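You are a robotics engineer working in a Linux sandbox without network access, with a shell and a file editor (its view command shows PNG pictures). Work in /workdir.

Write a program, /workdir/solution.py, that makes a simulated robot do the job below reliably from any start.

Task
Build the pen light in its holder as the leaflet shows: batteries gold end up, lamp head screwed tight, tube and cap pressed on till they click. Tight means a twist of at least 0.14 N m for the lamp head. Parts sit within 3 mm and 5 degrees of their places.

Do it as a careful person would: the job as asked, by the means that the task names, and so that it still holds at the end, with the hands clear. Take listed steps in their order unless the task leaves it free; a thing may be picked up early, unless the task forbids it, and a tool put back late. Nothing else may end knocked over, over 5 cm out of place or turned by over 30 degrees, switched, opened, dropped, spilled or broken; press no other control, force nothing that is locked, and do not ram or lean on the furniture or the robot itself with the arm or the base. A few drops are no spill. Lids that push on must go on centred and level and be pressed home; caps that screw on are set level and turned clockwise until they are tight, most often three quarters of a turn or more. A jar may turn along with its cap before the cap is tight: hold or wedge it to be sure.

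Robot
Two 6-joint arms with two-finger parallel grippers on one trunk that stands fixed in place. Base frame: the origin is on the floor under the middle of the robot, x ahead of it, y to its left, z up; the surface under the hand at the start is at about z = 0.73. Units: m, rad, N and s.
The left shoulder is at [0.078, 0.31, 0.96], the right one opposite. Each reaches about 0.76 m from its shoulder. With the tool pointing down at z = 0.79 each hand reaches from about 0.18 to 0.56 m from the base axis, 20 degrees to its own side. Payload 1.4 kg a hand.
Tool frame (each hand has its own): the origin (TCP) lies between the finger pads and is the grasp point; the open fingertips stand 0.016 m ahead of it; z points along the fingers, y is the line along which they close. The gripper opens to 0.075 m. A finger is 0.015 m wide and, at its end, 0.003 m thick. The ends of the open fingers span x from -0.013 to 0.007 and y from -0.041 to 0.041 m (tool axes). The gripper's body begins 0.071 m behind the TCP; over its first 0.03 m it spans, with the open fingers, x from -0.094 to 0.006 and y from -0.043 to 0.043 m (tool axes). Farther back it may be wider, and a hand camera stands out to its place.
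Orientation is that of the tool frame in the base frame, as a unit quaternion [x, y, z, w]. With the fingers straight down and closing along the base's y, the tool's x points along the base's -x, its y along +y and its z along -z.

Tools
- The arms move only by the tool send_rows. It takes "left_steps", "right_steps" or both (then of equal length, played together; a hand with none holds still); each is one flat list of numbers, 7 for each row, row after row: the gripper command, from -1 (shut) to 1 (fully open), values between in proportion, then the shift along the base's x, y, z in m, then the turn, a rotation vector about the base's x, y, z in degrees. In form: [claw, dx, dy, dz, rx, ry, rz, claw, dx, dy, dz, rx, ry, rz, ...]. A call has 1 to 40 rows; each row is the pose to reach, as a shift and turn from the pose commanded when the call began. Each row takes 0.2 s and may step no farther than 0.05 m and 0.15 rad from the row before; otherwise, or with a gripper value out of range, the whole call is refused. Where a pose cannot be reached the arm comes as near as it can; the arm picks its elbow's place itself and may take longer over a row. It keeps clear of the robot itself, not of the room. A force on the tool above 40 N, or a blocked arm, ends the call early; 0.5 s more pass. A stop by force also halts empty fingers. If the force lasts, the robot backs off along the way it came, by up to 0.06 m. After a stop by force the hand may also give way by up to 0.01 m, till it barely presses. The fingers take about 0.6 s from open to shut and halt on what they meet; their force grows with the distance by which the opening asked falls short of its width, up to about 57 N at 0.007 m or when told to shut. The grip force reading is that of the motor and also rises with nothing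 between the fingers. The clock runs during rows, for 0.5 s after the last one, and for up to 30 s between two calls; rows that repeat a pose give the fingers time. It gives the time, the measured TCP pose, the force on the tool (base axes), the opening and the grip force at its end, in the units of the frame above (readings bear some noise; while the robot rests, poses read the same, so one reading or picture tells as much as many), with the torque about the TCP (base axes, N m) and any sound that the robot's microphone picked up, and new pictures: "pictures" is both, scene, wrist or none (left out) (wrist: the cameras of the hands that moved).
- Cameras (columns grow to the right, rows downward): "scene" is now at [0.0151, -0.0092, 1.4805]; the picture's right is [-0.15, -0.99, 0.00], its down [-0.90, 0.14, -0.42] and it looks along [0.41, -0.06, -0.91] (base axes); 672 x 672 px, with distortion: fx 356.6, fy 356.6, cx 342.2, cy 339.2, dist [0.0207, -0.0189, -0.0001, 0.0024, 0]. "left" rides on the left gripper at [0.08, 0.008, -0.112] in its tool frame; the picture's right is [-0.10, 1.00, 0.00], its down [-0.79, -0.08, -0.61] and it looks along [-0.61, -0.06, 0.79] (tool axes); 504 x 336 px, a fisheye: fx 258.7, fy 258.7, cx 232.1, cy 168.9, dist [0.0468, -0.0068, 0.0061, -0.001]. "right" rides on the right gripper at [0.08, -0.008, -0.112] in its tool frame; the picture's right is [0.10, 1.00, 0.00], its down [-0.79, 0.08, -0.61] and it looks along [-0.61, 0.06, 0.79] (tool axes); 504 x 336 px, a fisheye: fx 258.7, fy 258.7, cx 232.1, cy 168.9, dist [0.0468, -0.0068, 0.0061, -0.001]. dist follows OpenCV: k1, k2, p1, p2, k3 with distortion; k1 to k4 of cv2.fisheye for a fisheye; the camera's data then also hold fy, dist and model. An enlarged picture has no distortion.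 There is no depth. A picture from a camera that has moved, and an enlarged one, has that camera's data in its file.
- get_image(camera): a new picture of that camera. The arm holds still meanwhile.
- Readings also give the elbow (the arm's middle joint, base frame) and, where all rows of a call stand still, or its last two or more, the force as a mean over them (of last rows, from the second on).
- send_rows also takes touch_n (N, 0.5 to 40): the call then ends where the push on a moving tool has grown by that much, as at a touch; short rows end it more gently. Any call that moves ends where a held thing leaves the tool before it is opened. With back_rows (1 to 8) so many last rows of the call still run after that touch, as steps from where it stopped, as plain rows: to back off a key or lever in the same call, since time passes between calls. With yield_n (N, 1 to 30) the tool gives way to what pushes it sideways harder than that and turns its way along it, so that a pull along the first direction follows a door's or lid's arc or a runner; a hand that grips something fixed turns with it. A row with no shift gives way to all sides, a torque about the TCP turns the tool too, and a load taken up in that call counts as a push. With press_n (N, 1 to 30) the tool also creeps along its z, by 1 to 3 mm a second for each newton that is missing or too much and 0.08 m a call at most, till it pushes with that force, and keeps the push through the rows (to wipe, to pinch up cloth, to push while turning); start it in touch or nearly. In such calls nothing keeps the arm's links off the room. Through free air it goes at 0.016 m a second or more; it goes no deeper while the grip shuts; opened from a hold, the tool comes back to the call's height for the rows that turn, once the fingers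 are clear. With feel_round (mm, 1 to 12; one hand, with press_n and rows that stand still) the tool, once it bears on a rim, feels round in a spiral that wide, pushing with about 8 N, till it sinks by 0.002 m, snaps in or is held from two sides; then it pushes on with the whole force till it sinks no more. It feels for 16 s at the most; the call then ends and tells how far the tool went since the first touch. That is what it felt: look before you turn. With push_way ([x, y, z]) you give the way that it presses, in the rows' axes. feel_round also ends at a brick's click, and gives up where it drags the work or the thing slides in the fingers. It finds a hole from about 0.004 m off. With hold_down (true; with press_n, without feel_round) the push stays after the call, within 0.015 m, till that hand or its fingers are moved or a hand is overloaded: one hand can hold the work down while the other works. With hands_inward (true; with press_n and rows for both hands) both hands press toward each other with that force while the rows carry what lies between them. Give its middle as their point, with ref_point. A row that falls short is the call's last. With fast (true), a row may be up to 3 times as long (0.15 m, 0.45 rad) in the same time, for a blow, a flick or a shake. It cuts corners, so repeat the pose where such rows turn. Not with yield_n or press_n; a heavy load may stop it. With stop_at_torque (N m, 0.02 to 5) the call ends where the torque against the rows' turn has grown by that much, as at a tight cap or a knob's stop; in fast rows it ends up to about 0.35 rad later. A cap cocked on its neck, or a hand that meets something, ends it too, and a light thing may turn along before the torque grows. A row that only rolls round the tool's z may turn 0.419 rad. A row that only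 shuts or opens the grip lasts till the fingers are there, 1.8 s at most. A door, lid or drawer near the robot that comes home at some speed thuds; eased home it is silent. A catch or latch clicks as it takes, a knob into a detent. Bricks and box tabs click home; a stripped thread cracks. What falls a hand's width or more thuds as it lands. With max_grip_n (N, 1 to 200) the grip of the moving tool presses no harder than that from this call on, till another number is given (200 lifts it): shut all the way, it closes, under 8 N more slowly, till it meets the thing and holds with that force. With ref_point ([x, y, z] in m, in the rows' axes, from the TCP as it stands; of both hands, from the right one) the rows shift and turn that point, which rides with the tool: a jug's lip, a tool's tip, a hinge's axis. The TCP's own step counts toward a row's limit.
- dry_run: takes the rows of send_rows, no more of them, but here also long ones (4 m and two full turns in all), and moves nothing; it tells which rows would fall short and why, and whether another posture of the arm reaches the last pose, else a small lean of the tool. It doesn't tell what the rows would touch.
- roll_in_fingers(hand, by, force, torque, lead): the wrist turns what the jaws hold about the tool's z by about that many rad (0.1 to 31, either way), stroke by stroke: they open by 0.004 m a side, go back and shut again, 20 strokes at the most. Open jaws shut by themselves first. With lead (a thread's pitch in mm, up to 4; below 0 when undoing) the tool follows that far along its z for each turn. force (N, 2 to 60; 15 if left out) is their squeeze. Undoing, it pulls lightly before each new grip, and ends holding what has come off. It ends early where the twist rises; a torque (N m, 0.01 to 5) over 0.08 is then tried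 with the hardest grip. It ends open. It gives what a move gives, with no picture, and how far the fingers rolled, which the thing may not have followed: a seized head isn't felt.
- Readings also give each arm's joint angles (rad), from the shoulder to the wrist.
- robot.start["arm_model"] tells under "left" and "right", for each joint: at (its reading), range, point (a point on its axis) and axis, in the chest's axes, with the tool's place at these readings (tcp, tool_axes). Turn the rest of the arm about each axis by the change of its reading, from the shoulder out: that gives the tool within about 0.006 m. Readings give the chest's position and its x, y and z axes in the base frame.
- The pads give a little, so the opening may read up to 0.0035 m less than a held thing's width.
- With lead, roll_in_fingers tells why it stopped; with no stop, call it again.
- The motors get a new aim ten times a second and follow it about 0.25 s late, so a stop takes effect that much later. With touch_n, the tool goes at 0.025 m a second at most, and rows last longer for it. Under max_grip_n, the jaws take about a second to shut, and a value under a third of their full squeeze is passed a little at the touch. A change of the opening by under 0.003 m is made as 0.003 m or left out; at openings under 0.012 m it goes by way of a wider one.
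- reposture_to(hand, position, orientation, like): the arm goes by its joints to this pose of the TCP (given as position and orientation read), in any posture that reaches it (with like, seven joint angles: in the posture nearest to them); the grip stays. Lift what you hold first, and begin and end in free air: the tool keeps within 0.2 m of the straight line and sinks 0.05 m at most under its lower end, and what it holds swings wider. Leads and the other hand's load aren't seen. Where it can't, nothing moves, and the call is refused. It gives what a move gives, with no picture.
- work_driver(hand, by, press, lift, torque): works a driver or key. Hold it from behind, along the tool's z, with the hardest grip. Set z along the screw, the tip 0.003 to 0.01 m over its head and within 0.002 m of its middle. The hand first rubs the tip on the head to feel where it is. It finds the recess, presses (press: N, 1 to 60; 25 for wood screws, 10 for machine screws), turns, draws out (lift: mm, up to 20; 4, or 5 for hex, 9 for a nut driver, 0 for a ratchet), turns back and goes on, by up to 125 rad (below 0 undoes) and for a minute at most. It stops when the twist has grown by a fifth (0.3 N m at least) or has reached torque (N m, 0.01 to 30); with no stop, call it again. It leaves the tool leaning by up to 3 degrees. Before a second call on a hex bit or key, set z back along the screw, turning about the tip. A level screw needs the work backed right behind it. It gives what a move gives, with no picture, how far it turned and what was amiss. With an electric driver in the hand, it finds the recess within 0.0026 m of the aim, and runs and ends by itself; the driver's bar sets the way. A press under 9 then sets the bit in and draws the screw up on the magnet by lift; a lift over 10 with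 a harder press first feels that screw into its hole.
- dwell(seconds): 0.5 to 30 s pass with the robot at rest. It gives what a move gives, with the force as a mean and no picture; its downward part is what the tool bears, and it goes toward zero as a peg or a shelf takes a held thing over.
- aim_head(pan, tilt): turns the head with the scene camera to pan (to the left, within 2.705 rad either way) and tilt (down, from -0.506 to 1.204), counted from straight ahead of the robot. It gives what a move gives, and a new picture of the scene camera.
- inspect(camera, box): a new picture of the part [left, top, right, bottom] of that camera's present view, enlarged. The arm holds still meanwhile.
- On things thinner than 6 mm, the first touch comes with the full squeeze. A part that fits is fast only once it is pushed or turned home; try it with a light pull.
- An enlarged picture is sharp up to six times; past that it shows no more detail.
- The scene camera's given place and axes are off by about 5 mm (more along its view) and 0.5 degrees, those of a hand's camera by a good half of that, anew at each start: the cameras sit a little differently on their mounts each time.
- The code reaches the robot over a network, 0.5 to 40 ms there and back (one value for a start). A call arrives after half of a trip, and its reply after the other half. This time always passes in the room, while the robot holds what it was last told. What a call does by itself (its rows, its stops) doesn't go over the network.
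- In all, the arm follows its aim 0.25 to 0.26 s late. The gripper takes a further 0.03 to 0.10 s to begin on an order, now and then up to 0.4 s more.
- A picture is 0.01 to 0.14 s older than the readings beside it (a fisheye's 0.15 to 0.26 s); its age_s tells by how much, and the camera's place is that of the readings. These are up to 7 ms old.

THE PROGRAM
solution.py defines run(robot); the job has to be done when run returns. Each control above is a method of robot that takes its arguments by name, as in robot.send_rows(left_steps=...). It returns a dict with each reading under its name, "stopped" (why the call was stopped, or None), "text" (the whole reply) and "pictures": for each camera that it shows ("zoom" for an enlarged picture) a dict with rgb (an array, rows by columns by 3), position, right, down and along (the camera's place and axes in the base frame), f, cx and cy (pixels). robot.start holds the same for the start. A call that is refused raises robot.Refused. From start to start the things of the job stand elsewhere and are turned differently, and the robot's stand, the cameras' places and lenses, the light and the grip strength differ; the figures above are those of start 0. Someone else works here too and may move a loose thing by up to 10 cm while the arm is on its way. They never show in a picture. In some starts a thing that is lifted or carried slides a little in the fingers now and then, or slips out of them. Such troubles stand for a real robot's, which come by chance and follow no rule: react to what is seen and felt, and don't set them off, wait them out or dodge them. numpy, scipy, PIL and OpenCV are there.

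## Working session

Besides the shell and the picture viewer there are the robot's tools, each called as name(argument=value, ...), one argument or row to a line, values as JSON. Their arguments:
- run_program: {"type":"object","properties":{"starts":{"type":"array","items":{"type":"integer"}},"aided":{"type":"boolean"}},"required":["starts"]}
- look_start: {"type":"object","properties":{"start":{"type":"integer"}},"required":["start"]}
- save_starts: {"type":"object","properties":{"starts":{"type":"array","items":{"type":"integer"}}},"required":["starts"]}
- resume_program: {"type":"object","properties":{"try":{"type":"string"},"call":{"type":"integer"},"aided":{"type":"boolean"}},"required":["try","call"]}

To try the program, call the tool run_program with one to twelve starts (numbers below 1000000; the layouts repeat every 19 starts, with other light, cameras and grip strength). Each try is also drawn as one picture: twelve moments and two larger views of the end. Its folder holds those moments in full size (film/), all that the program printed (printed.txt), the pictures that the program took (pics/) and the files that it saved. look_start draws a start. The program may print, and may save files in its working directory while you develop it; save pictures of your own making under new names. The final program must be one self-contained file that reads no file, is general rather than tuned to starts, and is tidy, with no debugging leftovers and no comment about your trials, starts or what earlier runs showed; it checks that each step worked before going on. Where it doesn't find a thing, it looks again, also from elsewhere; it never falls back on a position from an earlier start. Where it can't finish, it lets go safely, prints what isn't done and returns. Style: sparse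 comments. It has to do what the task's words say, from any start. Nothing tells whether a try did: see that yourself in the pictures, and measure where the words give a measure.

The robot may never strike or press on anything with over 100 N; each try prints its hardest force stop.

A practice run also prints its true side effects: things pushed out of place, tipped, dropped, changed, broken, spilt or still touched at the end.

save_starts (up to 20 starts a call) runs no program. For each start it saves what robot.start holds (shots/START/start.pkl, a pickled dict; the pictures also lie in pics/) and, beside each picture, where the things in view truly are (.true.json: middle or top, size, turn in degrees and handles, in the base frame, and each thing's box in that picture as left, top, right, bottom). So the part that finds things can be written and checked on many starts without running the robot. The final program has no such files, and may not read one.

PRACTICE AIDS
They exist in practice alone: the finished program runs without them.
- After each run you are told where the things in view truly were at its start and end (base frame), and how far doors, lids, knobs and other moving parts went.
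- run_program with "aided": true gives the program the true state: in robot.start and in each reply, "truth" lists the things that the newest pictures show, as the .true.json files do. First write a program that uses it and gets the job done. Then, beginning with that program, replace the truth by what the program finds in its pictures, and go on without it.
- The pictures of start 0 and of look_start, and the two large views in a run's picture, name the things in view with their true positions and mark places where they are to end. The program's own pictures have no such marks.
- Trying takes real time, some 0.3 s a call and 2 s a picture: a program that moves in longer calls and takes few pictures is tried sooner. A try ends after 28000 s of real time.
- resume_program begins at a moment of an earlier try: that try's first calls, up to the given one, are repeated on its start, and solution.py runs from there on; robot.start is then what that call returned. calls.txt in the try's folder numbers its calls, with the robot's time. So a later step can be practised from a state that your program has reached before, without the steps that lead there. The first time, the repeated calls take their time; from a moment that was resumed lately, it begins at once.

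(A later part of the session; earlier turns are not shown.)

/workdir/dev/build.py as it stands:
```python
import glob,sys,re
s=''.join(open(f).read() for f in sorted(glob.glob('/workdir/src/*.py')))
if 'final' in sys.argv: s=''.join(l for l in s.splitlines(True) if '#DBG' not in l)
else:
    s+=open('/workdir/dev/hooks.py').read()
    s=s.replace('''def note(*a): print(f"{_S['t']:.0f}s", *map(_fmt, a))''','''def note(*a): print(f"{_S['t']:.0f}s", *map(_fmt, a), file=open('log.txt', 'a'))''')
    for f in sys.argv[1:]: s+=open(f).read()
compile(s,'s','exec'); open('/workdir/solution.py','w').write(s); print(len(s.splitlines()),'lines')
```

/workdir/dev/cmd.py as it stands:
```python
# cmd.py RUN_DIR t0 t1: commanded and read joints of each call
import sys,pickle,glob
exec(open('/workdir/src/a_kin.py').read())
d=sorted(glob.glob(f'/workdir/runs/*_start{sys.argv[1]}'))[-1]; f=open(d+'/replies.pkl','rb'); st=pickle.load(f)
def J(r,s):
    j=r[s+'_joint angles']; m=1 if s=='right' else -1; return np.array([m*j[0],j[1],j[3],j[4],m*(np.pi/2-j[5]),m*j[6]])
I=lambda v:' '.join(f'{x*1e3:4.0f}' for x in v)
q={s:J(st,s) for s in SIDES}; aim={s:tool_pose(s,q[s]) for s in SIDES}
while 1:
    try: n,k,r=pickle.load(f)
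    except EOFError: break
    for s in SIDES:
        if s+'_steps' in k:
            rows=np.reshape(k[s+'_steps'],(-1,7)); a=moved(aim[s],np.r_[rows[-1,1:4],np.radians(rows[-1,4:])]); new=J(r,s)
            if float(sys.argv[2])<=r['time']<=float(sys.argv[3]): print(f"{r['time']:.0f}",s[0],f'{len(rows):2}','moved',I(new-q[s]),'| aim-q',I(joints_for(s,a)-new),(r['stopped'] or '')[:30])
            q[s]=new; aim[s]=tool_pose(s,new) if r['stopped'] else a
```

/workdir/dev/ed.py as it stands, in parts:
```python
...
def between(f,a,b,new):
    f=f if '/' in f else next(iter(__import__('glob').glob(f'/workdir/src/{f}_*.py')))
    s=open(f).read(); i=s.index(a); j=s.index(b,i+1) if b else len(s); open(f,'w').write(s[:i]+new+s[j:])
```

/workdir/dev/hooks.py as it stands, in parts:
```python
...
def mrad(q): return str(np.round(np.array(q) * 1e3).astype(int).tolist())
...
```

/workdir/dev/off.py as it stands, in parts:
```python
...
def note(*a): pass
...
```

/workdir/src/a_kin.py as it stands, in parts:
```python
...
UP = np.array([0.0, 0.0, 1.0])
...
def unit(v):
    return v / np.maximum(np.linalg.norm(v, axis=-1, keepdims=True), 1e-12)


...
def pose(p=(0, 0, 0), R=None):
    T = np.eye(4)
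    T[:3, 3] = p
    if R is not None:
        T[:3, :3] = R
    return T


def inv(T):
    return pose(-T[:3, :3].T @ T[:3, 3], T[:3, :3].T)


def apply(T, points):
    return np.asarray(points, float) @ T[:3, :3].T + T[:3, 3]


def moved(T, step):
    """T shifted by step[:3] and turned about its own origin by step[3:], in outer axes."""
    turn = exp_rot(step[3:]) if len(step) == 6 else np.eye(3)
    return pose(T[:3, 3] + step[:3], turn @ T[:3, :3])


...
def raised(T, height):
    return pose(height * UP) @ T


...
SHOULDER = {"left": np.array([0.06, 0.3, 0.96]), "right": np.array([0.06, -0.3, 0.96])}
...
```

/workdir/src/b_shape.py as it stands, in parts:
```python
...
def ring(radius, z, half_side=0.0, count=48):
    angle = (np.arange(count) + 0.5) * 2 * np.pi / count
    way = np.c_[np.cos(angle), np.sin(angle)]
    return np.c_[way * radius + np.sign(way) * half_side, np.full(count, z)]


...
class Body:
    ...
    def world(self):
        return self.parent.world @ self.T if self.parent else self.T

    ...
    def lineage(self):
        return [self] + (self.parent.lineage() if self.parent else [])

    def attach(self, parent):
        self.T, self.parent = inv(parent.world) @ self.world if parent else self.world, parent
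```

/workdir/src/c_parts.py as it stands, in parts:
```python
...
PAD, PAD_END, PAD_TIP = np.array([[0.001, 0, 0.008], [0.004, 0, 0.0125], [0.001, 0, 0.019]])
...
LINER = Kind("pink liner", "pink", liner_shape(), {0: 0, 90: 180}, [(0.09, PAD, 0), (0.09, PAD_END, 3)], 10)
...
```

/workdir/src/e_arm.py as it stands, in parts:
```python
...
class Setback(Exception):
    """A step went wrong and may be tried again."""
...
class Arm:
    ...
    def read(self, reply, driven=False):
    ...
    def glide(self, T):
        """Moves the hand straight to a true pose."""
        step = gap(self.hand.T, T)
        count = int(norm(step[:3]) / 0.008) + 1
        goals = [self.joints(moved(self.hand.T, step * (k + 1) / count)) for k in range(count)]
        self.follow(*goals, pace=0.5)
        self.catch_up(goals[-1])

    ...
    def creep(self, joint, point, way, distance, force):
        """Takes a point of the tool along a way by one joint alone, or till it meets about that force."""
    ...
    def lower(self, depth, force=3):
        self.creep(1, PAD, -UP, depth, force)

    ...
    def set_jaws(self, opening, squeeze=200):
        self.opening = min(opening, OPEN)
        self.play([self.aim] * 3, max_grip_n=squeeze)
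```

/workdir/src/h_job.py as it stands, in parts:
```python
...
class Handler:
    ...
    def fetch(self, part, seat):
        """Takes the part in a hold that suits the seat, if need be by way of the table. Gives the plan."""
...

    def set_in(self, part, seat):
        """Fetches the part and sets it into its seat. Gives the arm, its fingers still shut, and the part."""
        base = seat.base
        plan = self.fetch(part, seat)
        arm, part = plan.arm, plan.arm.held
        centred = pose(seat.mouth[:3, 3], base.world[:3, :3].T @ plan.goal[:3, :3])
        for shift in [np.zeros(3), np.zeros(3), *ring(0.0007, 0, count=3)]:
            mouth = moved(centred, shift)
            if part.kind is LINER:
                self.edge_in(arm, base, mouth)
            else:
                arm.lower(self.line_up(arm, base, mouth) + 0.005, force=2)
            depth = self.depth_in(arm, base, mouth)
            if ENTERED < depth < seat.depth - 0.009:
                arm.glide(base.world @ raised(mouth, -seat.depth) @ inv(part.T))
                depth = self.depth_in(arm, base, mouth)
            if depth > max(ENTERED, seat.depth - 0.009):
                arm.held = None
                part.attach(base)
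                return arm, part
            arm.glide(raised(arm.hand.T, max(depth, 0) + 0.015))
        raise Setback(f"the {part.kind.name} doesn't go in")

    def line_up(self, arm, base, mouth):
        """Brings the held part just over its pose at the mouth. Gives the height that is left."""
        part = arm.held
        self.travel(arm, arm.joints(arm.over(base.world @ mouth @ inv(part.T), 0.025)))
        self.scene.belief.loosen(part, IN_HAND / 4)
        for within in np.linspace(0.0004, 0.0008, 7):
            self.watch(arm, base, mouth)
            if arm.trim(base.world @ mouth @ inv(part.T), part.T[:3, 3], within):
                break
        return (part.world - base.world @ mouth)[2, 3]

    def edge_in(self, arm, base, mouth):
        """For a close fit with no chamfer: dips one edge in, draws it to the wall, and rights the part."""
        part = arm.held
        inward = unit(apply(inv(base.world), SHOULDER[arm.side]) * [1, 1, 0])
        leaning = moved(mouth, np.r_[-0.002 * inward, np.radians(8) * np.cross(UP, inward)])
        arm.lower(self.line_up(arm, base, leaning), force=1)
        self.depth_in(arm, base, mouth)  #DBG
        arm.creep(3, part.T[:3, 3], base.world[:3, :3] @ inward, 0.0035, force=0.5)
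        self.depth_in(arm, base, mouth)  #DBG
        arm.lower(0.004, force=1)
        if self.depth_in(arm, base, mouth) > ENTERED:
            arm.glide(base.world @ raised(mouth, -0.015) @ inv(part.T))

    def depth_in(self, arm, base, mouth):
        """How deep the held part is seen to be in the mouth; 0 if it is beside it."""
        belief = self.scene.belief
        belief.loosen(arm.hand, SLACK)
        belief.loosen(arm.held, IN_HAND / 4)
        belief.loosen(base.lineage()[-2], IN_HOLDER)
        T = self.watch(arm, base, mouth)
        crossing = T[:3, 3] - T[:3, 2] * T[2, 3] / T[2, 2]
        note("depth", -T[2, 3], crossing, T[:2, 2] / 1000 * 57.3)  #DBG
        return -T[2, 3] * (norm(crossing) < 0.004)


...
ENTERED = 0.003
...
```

```bash
cd /workdir && cat src/g_plan.py; cat dev/exp14.py dev/exp13.py; ls dev tmp runs | head -150
```

```text
# ---------------------------------------------------------------- planning grasps and ways

SPIN_STEP = 6
SPINS = np.array([spin(angle) for angle in range(0, 360, SPIN_STEP)])
PALM_POINTS, FINGER_POINTS = palm_shape().cloud(0.022), finger_shape(1).cloud(0.02)
FLIP = pose(R=exp_rot([np.pi, 0, 0]))
HOVER = 0.035

# start and goal are the part's poses, grasp is the tool's pose in the part's frame.
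Plan = namedtuple("Plan", "cost arm grasp start goal", defaults=(np.inf, None, None, None, None))


def hand_points(opening):
    finger = FINGER_POINTS + [0, opening / 2, 0]
    return np.r_[PALM_POINTS, finger, finger * [1, -1, 1]]


def wide_enough(kind):
    return 2 * kind.radius + 0.02


def ways_round(kind, T):
    """Poses that differ from T only by the part's symmetry."""
    ends = [pose(), pose(kind.height * UP) @ FLIP] if kind.two_ended else [pose()]
    return np.concatenate([T @ end @ SPINS for end in ends])


@lru_cache
def grasps(kind):
    """Tool poses in the part's frame, each with its cost."""
    options = [(pose(height * UP - R @ pad, R), cost)
               for height, pad, cost in kind.holds for R in tool_axes(0, np.arange(-180, 180, 4))]
    return [(grasp, cost) for grasp, cost in options if kind.shape.distance(apply(grasp, PALM_POINTS)).min() > 0.01]


class Planner:
    def __init__(self, scene):
        self.scene = scene

    def room(self, points, ignored):
        """How far the points lie from whatever is on the table, or from just under its top."""
        scene = self.scene
        cells = np.moveaxis((points - np.r_[BENCH[0], TABLE]) / CELL, -1, 0)
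        free = ndimage.map_coordinates(scene.distances, cells, order=1, mode="nearest")
        free = np.minimum(free, points[..., 2] - TABLE + 0.003)
        for body in scene.things + scene.hands:
            if not any(link in ignored for link in body.lineage()):
                near = norm(points - body.middle) < body.radius + 0.04
                free[near] = np.minimum(free[near], body.shape.distance(apply(inv(body.world), points[near])))
        return free

    def strain(self, arm, poses, hover=HOVER):
        """A cost that grows as the joints near their limits, at the poses or hovering over them."""
        q = arm.readings_for(np.array([poses, raised(poses, hover)]))
        margin = np.nan_to_num(np.minimum(q - Q_LOW, Q_HIGH - q)).min(0) - [0, 0, 0.15, 0, 0.1, 0]
        cost = 25 * (np.maximum(0.4 - margin, 0) ** 2).sum(-1) + 0.3 * q[0, ..., 4] ** 2
        return np.where(margin.min(-1) > 0.08, cost, np.inf)

    def costs(self, arm, poses, part, hover=HOVER):
        """The strain of each tool pose, and a cost for coming close to anything but the part."""
        cost = self.strain(arm, poses, hover)
        fine = np.isfinite(cost)
        if fine.any():
            local = hand_points(wide_enough(part.kind))
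            points = local @ poses[fine, :3, :3].transpose(0, 2, 1) + poses[fine, None, :3, 3]
            spare = (self.room(points, [arm.hand, part]) / (0.001 + 0.07 * norm(local - PAD_END))).min(1)
            cost[fine] += np.where(spare > 0.5, 3 * np.maximum(2 - spare, 0) ** 2, np.inf)
        return cost

    def blindness(self, arm, poses, point):
        """A cost for tool poses that hide the point from the other hand's camera."""
        eye = next(other for other in self.scene.arms if other is not arm).camera.world[:3, 3]
        sight = (np.linspace(point, eye, 20) - poses[:, None, :3, 3]) @ poses[:, :3, :3]
        return 100 * np.clip(0.025 - arm.hand.shape.distance(sight).min(1), 0, 0.035)

    def carry(self, part, start, goals, hover=HOVER, sweep=0, care=1.0):
        """The best way to bring a part to one of the goals, and to turn it clockwise there by sweep degrees.

        care tells how much a firm hold counts, and views of the part's lower end."""
        starts, options = ways_round(part.kind, start), []
        for arm in self.scene.arms:
            holds, costs = map(np.array, zip(*grasps(part.kind)))
            ends = np.array([inv(grasp @ arm.camera.T)[:3, 3] for grasp in holds])
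            costs = care * (costs + 15 * np.clip(-np.arctan2(ends[:, 1], ends[:, 2]) - 0.5, 0, 0.4))
            least = (costs + self.strain(arm, starts @ holds[:, None]).min(1)
                     + self.strain(arm, goals @ holds[:, None], hover).min(1))
            options += zip(least, costs, [arm] * len(holds), holds)
        best = Plan()
        for least, cost, arm, grasp in sorted(options, key=lambda option: option[0]):
            if least >= best.cost:
                break
            taking, leaving = self.costs(arm, starts @ grasp, part), self.costs(arm, goals @ grasp, part, hover)
            leaving += care * self.blindness(arm, goals @ grasp, goals[0, :3, 3])
            leaving = np.max([np.roll(leaving, k) for k in range(sweep // SPIN_STEP + 1)], 0)
            cost += taking.min() + leaving.min()
            if cost < best.cost:
                best = Plan(cost, arm, grasp, starts[taking.argmin()], goals[leaving.argmin()])
        return best

    def berths(self, part):
        """Poses in which the part can be left on a free spot of the table, each with a cost."""
        grid = np.mgrid[0.32:0.58:0.04, -0.4:0.41:0.04, TABLE:1].reshape(3, -1).T
        rings = np.array([ring(radius, 0.012, count=24) for radius in np.arange(0, 0.11, 0.015)])
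        free = self.room(grid[:, None, None] + rings, [part] + self.scene.hands).min(2) > 0.014
        sizes, spots = 0.015 * np.logical_and.accumulate(free, 1).sum(1), []
        for k in np.argsort(0.05 * norm(np.abs(grid) - [0.42, 0.2, TABLE]) - sizes):
            if sizes[k] > part.radius + 0.01 and all(norm(grid[k] - spot) > 0.11 for spot in spots):
                spots.append(grid[k])
        return [(pose(spot) @ T, 0.25 * T[2, 2] ** 2 * part.kind.height / part.kind.radius)
                for spot in spots[:6] for T in part.kind.resting_poses(30)]

    def detour(self, part, goals, hover):
        """The best way to lay the part where it can be taken better. The cost includes the way on from there."""
        onward = [(cost + min(self.carry(part, T, goals[::2], hover).cost, 40), T) for T, cost in self.berths(part)]
        best = Plan()
        for cost, T in sorted(onward, key=lambda option: option[0]):
            if cost < best.cost:
                plan = self.carry(part, part.world, ways_round(part.kind, T), care=0.3)
                if cost + plan.cost < best.cost:
                    best = plan._replace(cost=cost + plan.cost)
        return best

    def berth_for_held(self, arm):
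        part, best = arm.held, (np.inf, None)
        for T, cost in self.berths(part):
            goals = ways_round(part.kind, T)
            costs = cost + self.costs(arm, raised(goals, 0.004) @ inv(part.T), part)
            if costs.min() < best[0]:
                best = costs.min(), goals[costs.argmin()]
        if best[1] is None:
            raise Setback(f"there is no room to put the {part.kind.name} down")
        return best[1]

    def route(self, arm, goal):
        """Joint stops that lead to the goal, with the arm lifted at the shoulder as far as is needed."""
        local = hand_points(arm.width)
        if arm.held:
            local = np.r_[local, apply(arm.held.T, arm.held.shape.cloud(0.015))]

        def clearance(q):
            return self.room(apply(arm.pose_at(q), local), [arm.hand]).min()

        ends = [(arm.pose_at(q)[:3, 3], clearance(q)) for q in (arm.q, goal)]

        def shortfall(a, b, count):
            poses = np.array([arm.pose_at(q) for q in np.linspace(a, b, count)])
            points = local @ poses[:, :3, :3].transpose(0, 2, 1) + poses[:, None, :3, 3]
            wanted = np.min([clear - 0.004 + 0.15 * norm(poses[:, :3, 3] - end) for end, clear in ends], 0)
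            return max((np.minimum(wanted, 0.035) - self.room(points, [arm.hand]).min(1)).max(), 0)

        lifts = np.outer([0, 0.08, 0.18, 0.3, 0.45, 0.65], [0, -1, 0, 0, 0, 0])
        outs, ins = ([(q + lift, shortfall(q, q + lift, 8), -lift[1]) for lift in lifts] for q in (arm.q, goal))
        routes = [(max(bad_out, bad_in, shortfall(a, b, 24)) + 0.003 * (up + down), a, b)
                  for a, bad_out, up in outs for b, bad_in, down in ins]
        return [*min(routes, key=lambda route: route[0])[1:], goal]

def run(robot):
    robot=_Robot(robot); H,tube=_restore(robot); S=H.scene
    for a in S.arms: a.friction=a.friction.copy(); a.friction[1]=FRICTION[1]; a.sag[1]=SAG[1]
    def tr():
        robot.get_image(camera='scene'); t=_S['truth']; t=t['things'] if isinstance(t,dict) else t
        _print([(x['name'][-4:],x['tilt'],x['foot_top_z']) for x in t if x['name'] in('clear tube','end cap','pink liner')])
    tr(); _d=H.depth_in; n=[0]
    def d(*a):
        n[0]+=1
        if n[0]>14: raise KeyError
        return _d(*a)
    H.depth_in=d
    try:
        install(H,LINER,Seat(tube, pose(TUBE.height * UP), 0.07, 0.104))
        seat=Seat(tube, pose(TUBE.height * UP), 0.011, 0.012)
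        arm,part=H.set_in(H.locate(CAP),seat); press(H,seat,part,arm); _print('snapped')
    except Exception: _print(_tb.format_exc()[-200:])
    tr()

def run(robot):
    t=robot.get_image(camera='scene')['truth']; t=t['things'] if isinstance(t,dict) else t
    _print([(x['name'][-4:],x['tilt'],x['foot_top_z']) for x in t if x['name'] in('clear tube','end cap','pink liner')])
dev:
an1.py
an10.py
an11.py
an12.py
an13.py
an14.py
an15.py
an16.py
an3.py
an5.py
an6.py
an7.py
an8.py
an9.py
build.py
bundle.py
cmd.py
dims.py
dims2.py
ed.py
exp1.py
exp10.py
exp11.py
exp12.py
exp13.py
exp14.py
exp2.py
exp3.py
exp4.py
exp5.py
exp6.py
exp7.py
exp8.py
exp9.py
exphead.py
fing.py
fk.py
hooks.py
kin.py
kin0.py
l
layouts.json
m
m2
mock.py
mock_extra.py
mont.py
off.py
old_parts.py
old_shape.py
old_vision.py
plan_test.py
replay.py
rp.py
s
st.py
state.py
t
vis.py
z.py

runs:
003_start0
006_start0
007_start0
008_start1
008_start2
008_start3
008_start4
009_start1
009_start2
009_start3
010_start1
010_start2
011_start0
012_start0
012_start1
012_start2
012_start8
013_start0
013_start1
013_start10
013_start11
013_start2
013_start3
013_start4
013_start5
013_start6
013_start7
013_start8
013_start9
014_start0
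014_start2
015_start0
015_start2
016_start0
017_start0
017_start1
018_start0
019_start0
020_start0
021_start1
021_start3
022_start1
022_start6
023_start1
023_start6
024_start0
024_start1
024_start12
024_start3
025_start1
025_start3
026_start3
027_start14
028_start14
029_start0
029_start2
029_start4
029_start5
029_start6
029_start7
030_start2
031_start2
032_start14
033_start2
034_start1
035_start14
036_start7
037_start5
038_start0

tmp:
a.png
b.png
cal.pkl
cal8.pkl
e.py
mock
o.txt
p.txt
rep
src_v1
state_028_start14_CAP.py
state_029_start0_LINER.py
state_029_start2_CAP.py
state_029_start5_LINER.py
state_029_start7_LINER.py
t.py
```

```bash
cd /workdir && ls start0/pics pics | head; ls shots | head -3; ls shots/2 shots/2/pics; cat shots/2/pics/*scene*.true.json | head -80; cat dev/hooks.py
```

```text
pics:

start0/pics:
000_left.json
000_left.png
000_right.json
000_right.png
000_scene.json
000_scene.png
0
1
10
shots/2:
pics
start.pkl

shots/2/pics:
000_left.json
000_left.png
000_left.true.json
000_right.json
000_right.png
000_right.true.json
000_scene.json
000_scene.png
000_scene.true.json
{"time_s": 0.0, "things": [{"name": "slim battery", "centre": [0.459, 0.2, 0.757], "size": [0.01, 0.01, 0.044], "yaw": -81.0, "tilt": 0, "foot_top_z": [0.735, 0.779], "box": [241, 376, 247, 385]}, {"name": "slim battery", "centre": [0.466, 0.16, 0.757], "size": [0.01, 0.01, 0.044], "yaw": -81.0, "tilt": 0, "foot_top_z": [0.735, 0.779], "box": [256, 372, 262, 382]}, {"name": "slim battery", "centre": [0.472, 0.121, 0.757], "size": [0.01, 0.01, 0.044], "yaw": -81.0, "tilt": 0, "foot_top_z": [0.735, 0.779], "box": [271, 368, 276, 378]}, {"name": "pink liner", "centre": [0.642, -0.197, 0.78], "size": [0.028, 0.028, 0.1], "yaw": 102.0, "tilt": 0, "foot_top_z": [0.73, 0.83], "box": [372, 297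, 385, 325]}, {"name": "lamp head", "centre": [0.639, 0.11, 0.748], "size": [0.038, 0.038, 0.036], "yaw": 146.0, "tilt": 0, "foot_top_z": [0.73, 0.766], "box": [273, 322, 286, 336]}, {"name": "clear tube", "centre": [0.551, 0.131, 0.747], "size": [0.034, 0.034, 0.112], "yaw": 11.0, "tilt": 90, "foot_top_z": [0.73, 0.764], "box": [250, 342, 292, 363]}, {"name": "end cap", "centre": [0.363, 0.077, 0.739], "size": [0.04, 0.04, 0.019], "yaw": 20.0, "tilt": 0, "foot_top_z": [0.73, 0.749], "box": [284, 404, 301, 422]}, {"name": "battery block", "centre": [0.466, 0.16, 0.739], "size": [0.13, 0.044, 0.018], "yaw": -81.0, "tilt": 0, "foot_top_z": [0.73, 0.748], "box": [235, 367, 286, 395]}, {"name": "blue liner", "centre": [0.49, -0.23, 0.79], "size": [0.028, 0.028, 0.1], "yaw": -90.0, "tilt": 0, "foot_top_z": [0.74, 0.84], "box": [394, 334, 409, 363]}, {"name": "pen light grip", "centre": [0.535, 0.0, 0.777], "size": [0.037, 0.037, 0.087], "yaw": -90.0, "tilt": 0, "foot_top_z": [0.734, 0.821], "box": [309, 332, 324, 355]}, {"name": "small parcel", "centre": [0.575, -0.48, 0.76], "size": [0.16, 0.11, 0.06], "yaw": 7.0, "tilt": 0, "foot_top_z": [0.73, 0.79], "box": [444, 295, 504, 354]}, {"name": "peg block", "centre": [0.535, -0.23, 0.744], "size": [0.06, 0.15, 0.028], "yaw": -90.0, "tilt": 0, "foot_top_z": [0.73, 0.758], "box": [380, 326, 411, 371]}, {"name": "small parcel", "centre": [0.555, 0.47, 0.76], "size": [0.16, 0.11, 0.06], "yaw": -6.0, "tilt": 0, "foot_top_z": [0.73, 0.79], "box": [110, 331, 171, 392]}]}
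# ======== development hooks
import time as _time, traceback as _tb, pickle as _pk
from PIL import Image as _Image
_S = dict(n=0, t=0, truth={}, job=None, said=set())
def _fmt(x):
    if isinstance(x, np.ndarray):
        k = np.array([1e3] * 3 + [57.3] * 3)[:len(x)]
        return "[" + " ".join(f"{v:.1f}" for v in x * k) + "]"
    if isinstance(x, float) and abs(x) < 0.099 and x: return f"{x * 1e3:.1f}mm"
    if isinstance(x, float): return f"{x:.2f}"
    return str(x)
def note(*a): print(f"{_S['t']:.0f}s", *map(_fmt, a))
def mrad(q): return str(np.round(np.array(q) * 1e3).astype(int).tolist())
def truth(job, *names):
    r = job.scene.camera.robot
    if 'truth' not in r.start: return ''
    r.get_image(camera='scene'); t = _S['truth']; t = t['things'] if isinstance(t, dict) else t; out = 'TRUE'
    for n in names:
        c = [x for x in t if x['name'].endswith(n)]
        if c: x = max(c, key=lambda x: x['centre'][2]); out += f" {n[-4:]} {mrad(x['centre'])} y{x['yaw']:.0f} t{x['tilt']}"
    return out
def _overlay(view, bodies, occ):
    im = np.clip(view.rgb, 0, 255).astype(np.uint8).copy()
    for b in bodies:
        o = Outline(view, b, occ)
        if not len(o): continue
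        off, cl = o.offsets(1.5)
        for u, f, c in zip(o.pixels, off, cl):
            cv2.circle(im, tuple(np.round(u * 8).astype(int).tolist()), 9, (0, 255, 0) if abs(f) < 1.5 and c > .15 else (255, 0, 0), -1, cv2.LINE_AA, 3)
    return im[::-1, ::-1] if view.camera.world[2, 1] > 0 else im
_confirm = Scene.confirm
def _c(self, views, *groups, **k):
    view = views[0]; b = groups[-1][0]; before = inv(view.camera.world) @ b.world; snap = {'n': 0}
    def shot():
        snap['im'] = np.hstack([cv2.resize(np.ascontiguousarray(_overlay(v, sum(groups, []), self.things + self.hands)), (view.size, view.size)) for v in views]); snap['t'] = [self.tally([v], g) for v in views for g in groups]
        snap['d'] = view.camera.world[:3, :3] @ gap(before, inv(view.camera.world) @ b.world)[:3]
    def match(v, *g):
        f = Scene.match(self, v, *g); shot(); snap['n'] += 1
        return f
    self.match = match
    try: ok = _confirm(self, views, *groups, **k)
    finally: del self.match
    if ok: shot()
    _S['n'] += 1; a = groups[0][0]
    _Image.fromarray(snap['im']).save(f"v{_S['n']:03}.jpg", quality=88)
    note(f"   v{_S['n']} {''.join(v.camera.name[0] for v in views)} {a.kind.name[-4:] if a.kind else ''}", *[f"{a / n:.2f}/{n}" for a, n in snap['t']], snap['d'], '*' * (snap['n'] - 1), "" if ok else "REJECTED")
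    return ok
Scene.confirm = _c
class _Robot:
    def __init__(s, r): s.r = r; s.start = r.start; s.Refused = r.Refused; _pk.dump(dict(r.start), open('replies.pkl', 'wb'))
    def __getattr__(s, name):
        def call(**k):
            r = getattr(s.r, name)(**k); _S['t'] = r.get('time', _S['t'])
            _pk.dump((name, k, {**r, 'pictures': {c: {**p, 'rgb': None} for c, p in r.get('pictures', {}).items()}}), open('replies.pkl', 'ab'))
            if r.get('truth'): _S['truth'] = r['truth']
            if name not in ('inspect', 'aim_head', 'get_image'):
                ex = [l for l in r['text'].split('\n') if l and not l.startswith(('left_', 'left joints', 'right_', 'right joints', 'chest', 'head', 'time', 'stops so'))]
                ex = [l for l in ex if l not in _S.setdefault('said', set()) or 'heard' in l or 'stopped' in l]; _S['said'].update(ex)
                if ex: note('TEXT', ' | '.join(ex)[:300])
            return r
        return call
_run = run
_print = print
def print(*a, **k):
    _print(*a, **k)
    if 'file' not in k: note('PRINT', *a)
def run(robot):
    t = _time.process_time()
    try: _run(_Robot(robot))
    except Exception: print(_tb.format_exc()[-900:])
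    note('cpu', int(_time.process_time() - t))
_STATES = {}
def _restore(robot):
    import io, base64, zlib
    class U(_pk.Unpickler):
        def persistent_load(s, k): return robot if k == 'robot' else eval(k)
    t = min(_STATES, key=lambda t: abs(t - robot.start['time']))
    scene, base = U(io.BytesIO(zlib.decompress(base64.b64decode(_STATES[t])))).load()
    return Handler(scene), base
```

```bash
cd /workdir && cat dev/ed.py; cat dev/s dev/t; cat > tmp/e.py <<'EOF'
exec(open('dev/ed.py').read())
between('h','    def set_in(self, part, seat):','    def line_up(','''    def set_in(self, part, seat):
        """Fetches the part and sets it into its seat. Gives the arm, its fingers still shut, and the part."""
        base = seat.base
        plan = self.fetch(part, seat)
        arm, part = plan.arm, plan.arm.held
        centred = pose(seat.mouth[:3, 3], base.world[:3, :3].T @ plan.goal[:3, :3])
        for shift in [np.zeros(3), np.zeros(3), *ring(0.0007, 0, count=3)]:
            mouth = moved(centred, shift)
            if (self.edge_in if part.kind is LINER else self.straight_in)(arm, base, mouth, seat.depth):
                arm.held = None
                part.attach(base)
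                return arm, part
        raise Setback(f"the {part.kind.name} doesn't go in")

    def straight_in(self, arm, base, mouth, wanted):
        """True if the held part went in about as deep as wanted; otherwise it is lifted out again."""
        arm.lower(self.line_up(arm, base, mouth) + 0.005, force=2)
        depth = self.depth_in(arm, base, mouth)
        if ENTERED < depth < wanted - 0.009:
            arm.glide(base.world @ raised(mouth, -wanted) @ inv(arm.held.T))
            depth = self.depth_in(arm, base, mouth)
        if depth > max(ENTERED, wanted - 0.009):
            return True
        arm.glide(raised(arm.hand.T, max(depth, 0) + 0.015))
        return False

    def edge_in(self, arm, base, mouth, wanted):
        """The same for a close fit with no chamfer: dips one edge in and draws it to the wall.

        It is then righted and lowered in so light a grip that it swivels and doesn't wedge."""
        part, grip = arm.held, base.lineage()[-2]
        inward = unit(apply(inv(base.world), SHOULDER[arm.side]) * [1, 1, 0])
        leaning = moved(mouth, np.r_[-0.002 * inward, np.radians(8) * np.cross(UP, inward)])
        height = self.line_up(arm, base, leaning)
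        at_rest = inv(grip.parent.world) @ base.world @ mouth
        arm.lower(height, force=1)
        arm.creep(3, part.T[:3, 3], base.world[:3, :3] @ inward, 0.0035, force=0.5)
        arm.lower(0.004, force=1)
        if self.depth_in(arm, base, mouth) < ENTERED:
            arm.glide(raised(arm.hand.T, 0.018))
            return False
        arm.set_jaws(0, 2)
        note("light", arm.width, arm.reply[arm.side + "_grasp_force"])  #DBG
        for depth in (0.008, 0.015, 0.035, wanted):
            arm.glide(grip.parent.world @ raised(at_rest, -depth) @ inv(part.T))
            self.depth_in(arm, base, mouth)
            note("  pen", base.world[:2, 2] * .0573, "part", part.world[:2, 2] * .0573, "pad", apply(inv(grip.parent.world @ at_rest) @ arm.hand.T, PAD), mrad(arm.aim - arm.q))  #DBG
        return True

''')
between('h','''    def edge_in(self, arm, base, mouth):''','    def depth_in(','')
EOF
python3 tmp/e.py && python3 dev/build.py tmp/state_*LINER.py dev/exp14.py && grep -n "def edge_in\|def line_up\|def depth_in\|def straight_in" src/h_job.py
```

```text
def sub(f,a,b,n=1):
    f=f if '/' in f else next(iter(__import__('glob').glob(f'/workdir/src/{f}_*.py')))
    s=open(f).read(); assert a in s,(f,a); assert n==0 or s.count(a)==n,(f,a,s.count(a)); open(f,'w').write(s.replace(a,b))
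def between(f,a,b,new):
    f=f if '/' in f else next(iter(__import__('glob').glob(f'/workdir/src/{f}_*.py')))
    s=open(f).read(); i=s.index(a); j=s.index(b,i+1) if b else len(s); open(f,'w').write(s[:i]+new+s[j:])
#!/usr/bin/env python3
# s [RUN] : compact story of each start of the newest (or given) run
import glob,sys,re
ds=sorted(glob.glob('/workdir/runs/*_start*')); r=sys.argv[1] if len(sys.argv)>1 else ds[-1].split('/')[-1][:3]
for d in [d for d in ds if f'/{r}' in d]:
    o=[]; m=0; tw=0; pf=None
    for l in open(d+'/log.txt'):
        w=l.split()
        if len(w)<2: continue
        k=w[1]
        if k=='miss': m+=1; continue
        if k[0]=='v' and k[1:].isdigit():
            if 'REJ' in l: o.append('!'+k+w[2])
            continue
        if k=='PLAN': o.append('\n  '+w[0]+' '+re.sub(r' \[.*?\]| -$','',' '.join(w[2:])).replace('left','L').replace('right','R').replace('battery','bat').replace('lamp ','').replace('clear ','').replace('pink ','').replace('end ','')+':')
        elif k=='width': o.append(f'm{m} w{w[2][:-2]}'); m=0
        elif k=='depth': o.append((f'm{m} ' if m else '')+'d'+w[2].replace('mm','')); m=0
        elif k=='twist':
            tw+=1
            if w[2]!='20': o.append(f'tw{tw}:{last}>{w[3]}' if l20 else w[3]); m=0
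            last=w[3]; l20=w[2]=='20'; o+=['f'+last]*(tw==3)
        elif k=='pressed': pf=w[2]
        elif k=='gold': o.append('g'+'/'.join(re.findall(r'\d\.\d+',l)).replace('0.','.').replace('1.0','1').replace('.0/','0/'))
        elif k=='seated':
            if pf: o.append('F'+pf); pf=None
            if w[2]!='True' or not o[-1].startswith('g'): o.append(('ok' if w[2]=='True' else 'NOT')+' '.join(w[3:6]))
        elif k=='PRINT': o.append('<'+' '.join(w[2:]).replace('Looking again: ','')[:90]+'>')
        elif k=='TEXT' and not re.search('snap|torque|left the tool|Torques|grip is|max_grip',l): o.append('{'+' '.join(w[2:])[:70]+'}')
        elif k=='cpu': o.append(w[0])
    print(d.split('/')[-1],*o)
#!/bin/bash
# t START t0 t1 : compact log
d=$(ls -d /workdir/runs/*_start$1 | tail -1)
awk -v a=$2 -v b=$3 '{t=$1+0} t>=a && t<=b' $d/log.txt | grep -v "stops so far: [0-9]*$" | cut -c1-110 | sed 's/  */ /g; s/above//; s/ lean//; s/mm//g; s/miss //' | paste -sd'|' | sed -E 's/\|([0-9]+s) v/\n\1 v/g; s/\|[0-9]+s/ |/g; s/  +/ /g'
1745 lines
167:    def straight_in(self, arm, base, mouth, wanted):
179:    def edge_in(self, arm, base, mouth, wanted):
202:    def line_up(self, arm, base, mouth):
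213:    def depth_in(self, arm, base, mouth):
```

resume_program(
  try="029_start5",
  call=348,
  aided=true,
)

```text
start 5: the program ran to its end; ended at 1160 s after 186 calls; force stops 0; side effects: pen cap is still touched; picture: runs/039_start5/film.png
truly, at the start (base frame, m): slim battery middle [0.558, 0.211, 0.757], turned -98.0 degrees; slim battery middle [0.552, 0.171, 0.757], turned -98.0 degrees; slim battery middle [0.547, 0.132, 0.757], turned -98.0 degrees; pink liner middle [0.506, -0.054, 0.78], turned 3.0 degrees; lamp head middle [0.534, 0.05, 0.748], turned 77.0 degrees; clear tube middle [0.617, -0.145, 0.747], turned 94.0 degrees; end cap middle [0.469, -0.107, 0.739], turned 176.0 degrees; blue liner middle [0.54, -0.28, 0.79], turned -90.0 degrees; pen light grip middle [0.585, -0.05, 0.777], turned -90.0 degrees; peg block middle [0.585, -0.28, 0.744], turned -90.0 degrees; small parcel middle [0.605, 0.42, 0.76], turned -6.0 degrees; battery block middle [0.552, 0.171, 0.739], turned -98.0 degrees
truly, at the end (base frame, m): pink liner middle [0.584, -0.05, 0.89], turned 12.0 degrees; lamp head middle [0.585, -0.05, 0.827], turned 77.0 degrees; clear tube middle [0.585, -0.05, 0.889], turned 41.0 degrees; end cap middle [0.59, -0.048, 0.97], turned 176.0 degrees; pen light grip middle [0.585, -0.05, 0.777], turned -90.0 degrees; blue liner middle [0.54, -0.28, 0.79], turned -90.0 degrees; battery block middle [0.548, 0.168, 0.739], turned -99.0 degrees; peg block middle [0.585, -0.28, 0.744], turned -90.0 degrees; leaflet middle [0.908, 0.024, 0.863], turned -103.0 degrees; small parcel middle [0.605, 0.42, 0.76], turned -6.0 degrees
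[('iner', 0, [0.73, 0.83]), ('tube', 0, [0.833, 0.945]), (' cap', 0, [0.73, 0.749])]
('snapped')
             ~~~~~~~~^^^^^^^^^^^^^^^^^^^^
  File "solution.py", line 1462, in set_in
    raise Setback(f"the {part.kind.name} doesn't go in")
<run_path>.Setback: the end cap doesn't go in

[('iner', 0, [0.84, 0.94]), ('tube', 0, [0.833, 0.945]), (' cap', 1, [0.96, 0.98])]
```

```bash
cd /workdir && dev/s; grep -n "light\|pen \|depth\|TEXT\|PRINT\|PLAN" runs/039_start5/log.txt | cut -c1-150 | head -50
```

```text
039_start5 
  0s liner R 1.2 48: m3 w27.2 m8 d7.4 d0.5 d0.2 d0.5 d72.0 ok[-0.0 -0.2 7.9] 
  948s cap R 0.2 48: m3 w38.7 m9 d-0.5 m9 d-0.3 m6 d-0.4 m7 d-0.1 m6 d-0.1
1:0s PLAN pink liner right 1.2 48 [591, -41, 875] -
23:911s depth 7.4mm [-1.2 -0.2 0.0] [-6.7 -0.4]
24:913s light 27.5mm 5.30
26:917s depth 0.5mm [0.4 0.7 0.0] [-1.6 -0.6]
27:917s   pen [0.9 0.3] part [-0.3 -0.8] pad [-0.5 -0.1 87.9] [4, 27, -27, 58, 1, 0]
29:922s depth 0.2mm [0.5 0.6 0.0] [-1.8 -0.5]
30:922s   pen [1.2 0.4] part [-0.3 -0.7] pad [0.2 -0.2 88.4] [7, -11, 12, 55, -18, -10]
32:928s depth 0.5mm [0.5 0.7 0.0] [-0.2 -1.2]
33:928s   pen [1.5 0.4] part [1.8 -0.8] pad [5.8 -1.5 86.6] [4, 49, 32, 91, -16, 3]
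35:934s depth 72.0mm [-1.4 -0.8 0.0] [-0.0 -0.2]
36:934s   pen [1.1 0.5] part [1.1 0.3] pad [7.0 -0.4 13.5] [7, 22, 12, -22, -17, -12]
41:948s PLAN end cap right 0.2 48 [591, -40, 934] -
65:1020s depth -0.5mm [0.9 0.2 0.0] [-1.6 0.1]
79:1066s depth -0.3mm [0.8 -0.4 0.0] [-1.0 0.2]
90:1094s depth -0.4mm [0.9 0.1 0.0] [-1.3 -0.2]
102:1126s depth -0.1mm [0.3 0.2 0.0] [-1.8 -0.2]
113:1157s depth -0.1mm [-0.3 -0.4 0.0] [-1.8 -0.2]
```

```bash
cd /workdir && dev/t 5 890 950; python3 dev/cmd.py 5 900 934; cat dev/m2
```

```text
893s v5 rl iner 0.87/166 0.97/86 0.89/121 0.81/308 [0.6 1.1 1.4] * | [1.8 2.0] 7.6 0.40 | [0.5 0.4] 8.9 0.20 | [0.3 0.2] 9.1 0.20
902s v6 rl iner 0.87/166 0.99/80 0.90/120 0.82/311 [-0.3 -0.2 -0.1] | [0.1 0.2] 9.2 0.30
911s v7 rl iner 0.84/166 0.79/116 0.90/126 0.72/290 [-1.1 -0.6 -1.1] * | depth 7.4 [-1.2 -0.2 0.0] [-6.7 -0.4] | light 27.5 5.30
917s v8 rl iner 0.85/164 0.79/112 0.81/128 0.82/297 [4.8 -1.4 -4.8] * | depth 0.5 [0.4 0.7 0.0] [-1.6 -0.6] | pen [0.9 0.3] part [-0.3 -0.8] pad [-0.5 -0.1 87.9] [4, 27, -27, 58, 1, 0]
922s v9 rl iner 0.83/164 0.80/104 0.82/128 0.82/294 [2.5 0.9 0.1] * | depth 0.2 [0.5 0.6 0.0] [-1.8 -0.5] | pen [1.2 0.4] part [-0.3 -0.7] pad [0.2 -0.2 88.4] [7, -11, 12, 55, -18, -10]
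928s v10 rl iner 0.96/119 0.85/86 0.80/126 0.83/297 [3.8 0.1 -4.5] * | depth 0.5 [0.5 0.7 0.0] [-0.2 -1.2] | pen [1.5 0.4] part [1.8 -0.8] pad [5.8 -1.5 86.6] [4, 49, 32, 91, -16, 3]
934s v11 rl iner 0.98/121 0.69/189 0.91/117 0.54/261 [-4.4 -2.0 1.1] * | depth 72.0 [-1.4 -0.8 0.0] [-0.0 -0.2] | pen [1.1 0.5] part [1.1 0.3] pad [7.0 -0.4 13.5] [7, 22, 12, -22, -17, -12]
948s v12 l tube 0.79/487 0.79/192 [0.1 -0.6 -1.4] * 
948s v13 r tube 0.84/502 0.67/196 [-0.5 -2.8 0.1] * 
948s v14 s tube 0.87/502 0.84/196 [0.0 0.2 0.1] | seated True [-0.0 -0.2 7.9] [-0.1 -0.1] | PLAN end cap right 0.2 48 [591, -40, 934] -
902 r 18 moved    0   -2    0   -1    0    0 | aim-q   -4    6  -16  -30    4    1 
904 r  6 moved    0   18    4   -2    0    0 | aim-q   -4   31  -20  -27    3    1 
906 r  6 moved   -1    0   -2    3    0    0 | aim-q   -3    4  -14   -2    4    1 
908 r  6 moved    1    0    0   11    0    0 | aim-q   -4    4  -14   -1    3    1 
909 r  6 moved    0    1    2   -4    0    0 | aim-q   -4   36  -16  -24    3    1 
911 r  6 moved    0    9    1    0    0    0 | aim-q   -4   35  -17  -24    3    1 
913 r  3 moved   -1    0   -1    0    0    0 | aim-q   -3   35  -16  -24    3    1 
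915 r  7 moved    3  166 -334  269    1    0 | aim-q   -2   35  -38    9    1   -2 
916 r  3 moved   -2    0   -2    2    0    0 | aim-q   -0   35  -35   26    1   -2 
917 r  3 moved    2    0   -1    5    0    0 | aim-q   -2   34  -34   39    1   -2 
920 r  7 moved    0  -30   63  -71   -7   -2 | aim-q    4   -8   10  -21  -17  -13 
921 r  3 moved    0   -5   12   -9    0    0 | aim-q    4   -4    6   10  -17  -13 
922 r  3 moved    0    0    0    0    0    0 | aim-q    4   -4    6   35  -17  -13 
926 r 10 moved    2  -54  148 -180   -5    2 | aim-q    1   10   14    4  -20    3 
927 r  4 moved    0    0    2   -3   -2    0 | aim-q    1   34   25   32  -18    3 
928 r  4 moved    2    2   10  -14   -3    2 | aim-q   -1   57   26   72  -16    1 
934 r 19 moved   10   -7  304 -323  -26   -7 | aim-q    4   33    4  -43  -16  -15 
#!/usr/bin/env python3
# m2 START:N ... : montage of (double) overlays
import sys,glob,os
from PIL import Image
H=int(os.environ.get('W',380)); ims=[]
for a in sys.argv[1:]:
    s,n=a.split(':'); m=Image.open(sorted(glob.glob(f'/workdir/runs/*_start{s}'))[-1]+f'/v{int(n):03}.jpg'); ims.append(m.resize((H*m.width//m.height,H),Image.LANCZOS))
x=y=0; P=[]
for m in ims:
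    if x+m.width>max(1540,2*H): x=0; y+=H
    P.append((x,y)); x+=m.width
o=Image.new('RGB',(max(p[0]+m.width for p,m in zip(P,ims)),y+H))
for p,m in zip(P,ims): o.paste(m,p)
o.save('/workdir/tmp/a.png')
```

```bash
cd /workdir && W=600 dev/m2 5:7 5:8
```

```text
(no output)
```

View /workdir/tmp/a.png

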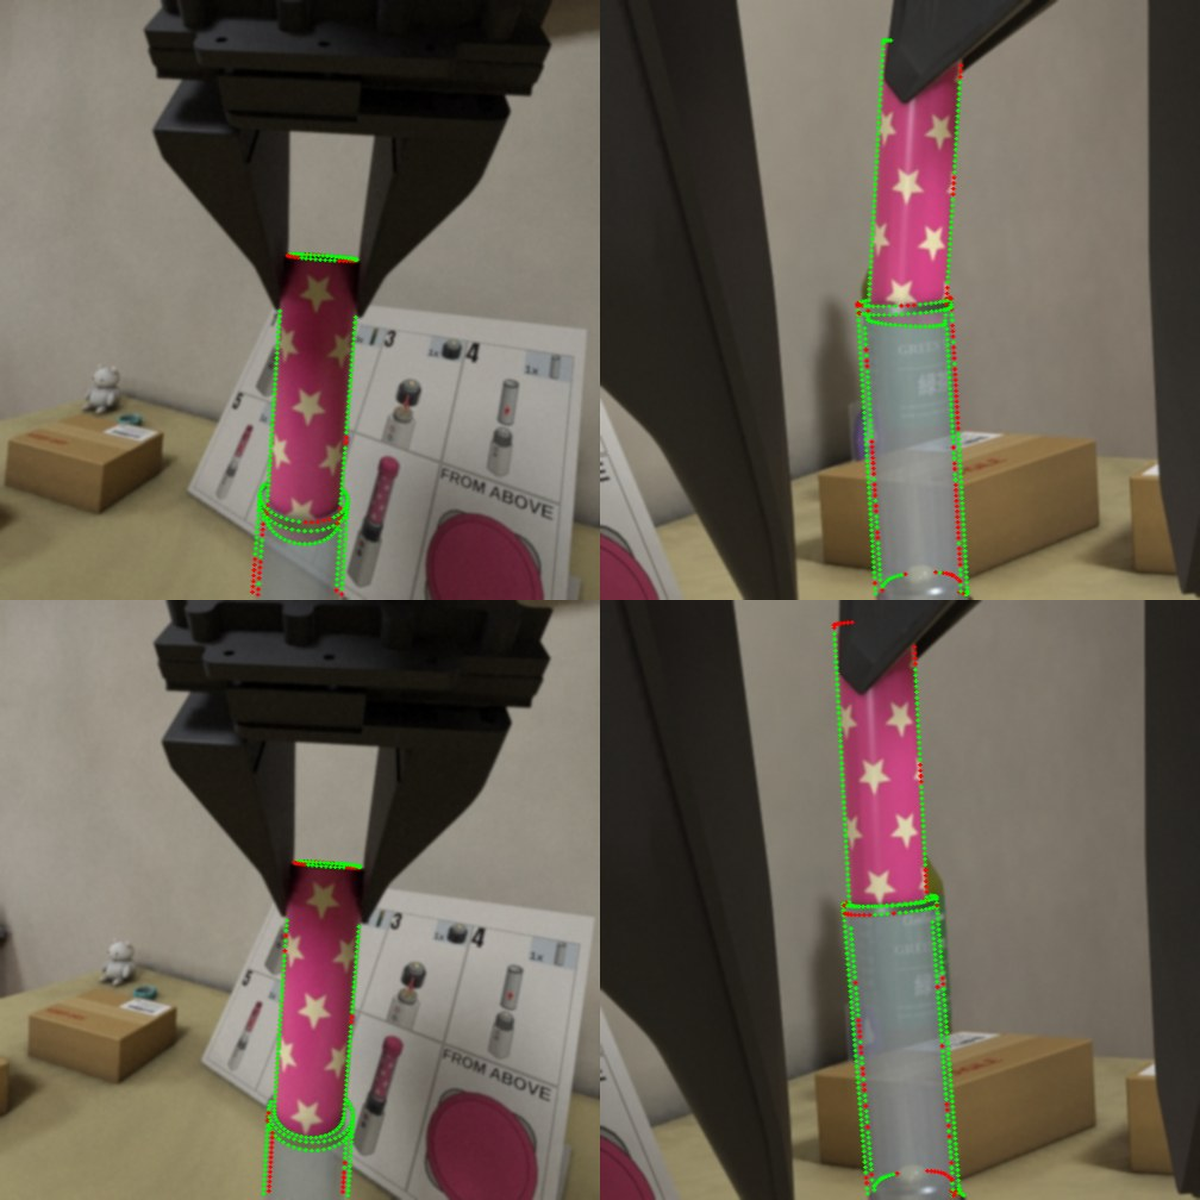

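```bash
cd /workdir && dev/t 5 975 1070; W=500 dev/m2 5:20 5:21
```

```text
975s grasp error [-0.2 -0.5 0.1 -0.2 -0.2 0.3] | width 38.7
980s v17 r cap 1.00/55 [-1.2 -0.4 -1.1] | in hand [0.8 0.1 -0.8 0.1 -0.2 -0.1]
985s v18 rl cap 0.98/55 0.74/183 1.00/54 0.74/297 [-0.5 -3.8 -1.6] * | [-3.1 -3.2] 30.5 0.60 | [0.5 0.3] 7.9 0.10 | [0.5 0.3] 7.9 0.10 | [0.5 0.3] 7.9 0.10
1004s v19 rl cap 1.00/55 0.69/224 0.98/54 0.74/291 [-0.4 1.1 -0.2] * | [0.2 -1.1] 8.5 0.20 | [-0.1 -0.3] 8.5 0.40
1009s v20 rl cap 1.00/55 0.67/225 1.00/53 0.73/291 [0.0 -0.1 -0.1] * | [-0.3 -0.5] 8.6 0.40 | [-0.4 -0.1] 8.6 0.50
1014s v21 rl cap 1.00/55 0.67/225 1.00/53 0.71/291 [0.3 -0.3 -0.0] * | [-0.3 -0.4] 8.6 0.50
1020s v22 rl cap 1.00/54 0.64/185 1.00/53 0.70/241 [2.3 0.9 -0.5] * | depth -0.5 [0.9 0.2 0.0] [-1.6 0.1]
1024s v23 rl cap 0.98/54 0.73/197 1.00/54 0.70/291 [-0.4 -1.9 2.4] * | [-3.7 -3.0] 24.0 0.60 | [1.2 -0.1] 8.9 0.20 | [-1.3 -1.1] 11.0 0.60 | [-0.3 0.2] 9.9 0.50
1037s v24 rl cap 1.00/54 0.69/227 1.00/53 0.74/292 [-0.3 -0.1 0.1] * | [-0.7 -0.1] 9.8 0.50 | [0.7 0.6] 8.7 0.60 | [0.7 0.6] 8.7 0.60 | [-0.6 -0.1] 9.8 0.50
1055s v25 rl cap 1.00/54 0.68/227 1.00/53 0.73/292 [-0.1 0.2 -0.0] * | [-0.1 0.3] 9.2 0.60
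1066s v26 rl cap 1.00/54 0.66/176 1.00/53 0.67/243 [1.4 0.5 -3.0] * | depth -0.3 [0.8 -0.4 0.0] [-1.0 0.2]
1070s v27 rl cap 1.00/55 0.74/193 1.00/53 0.73/291 [-2.2 2.0 2.0] * | [-4.0 -2.2] 25.1 0.60
```

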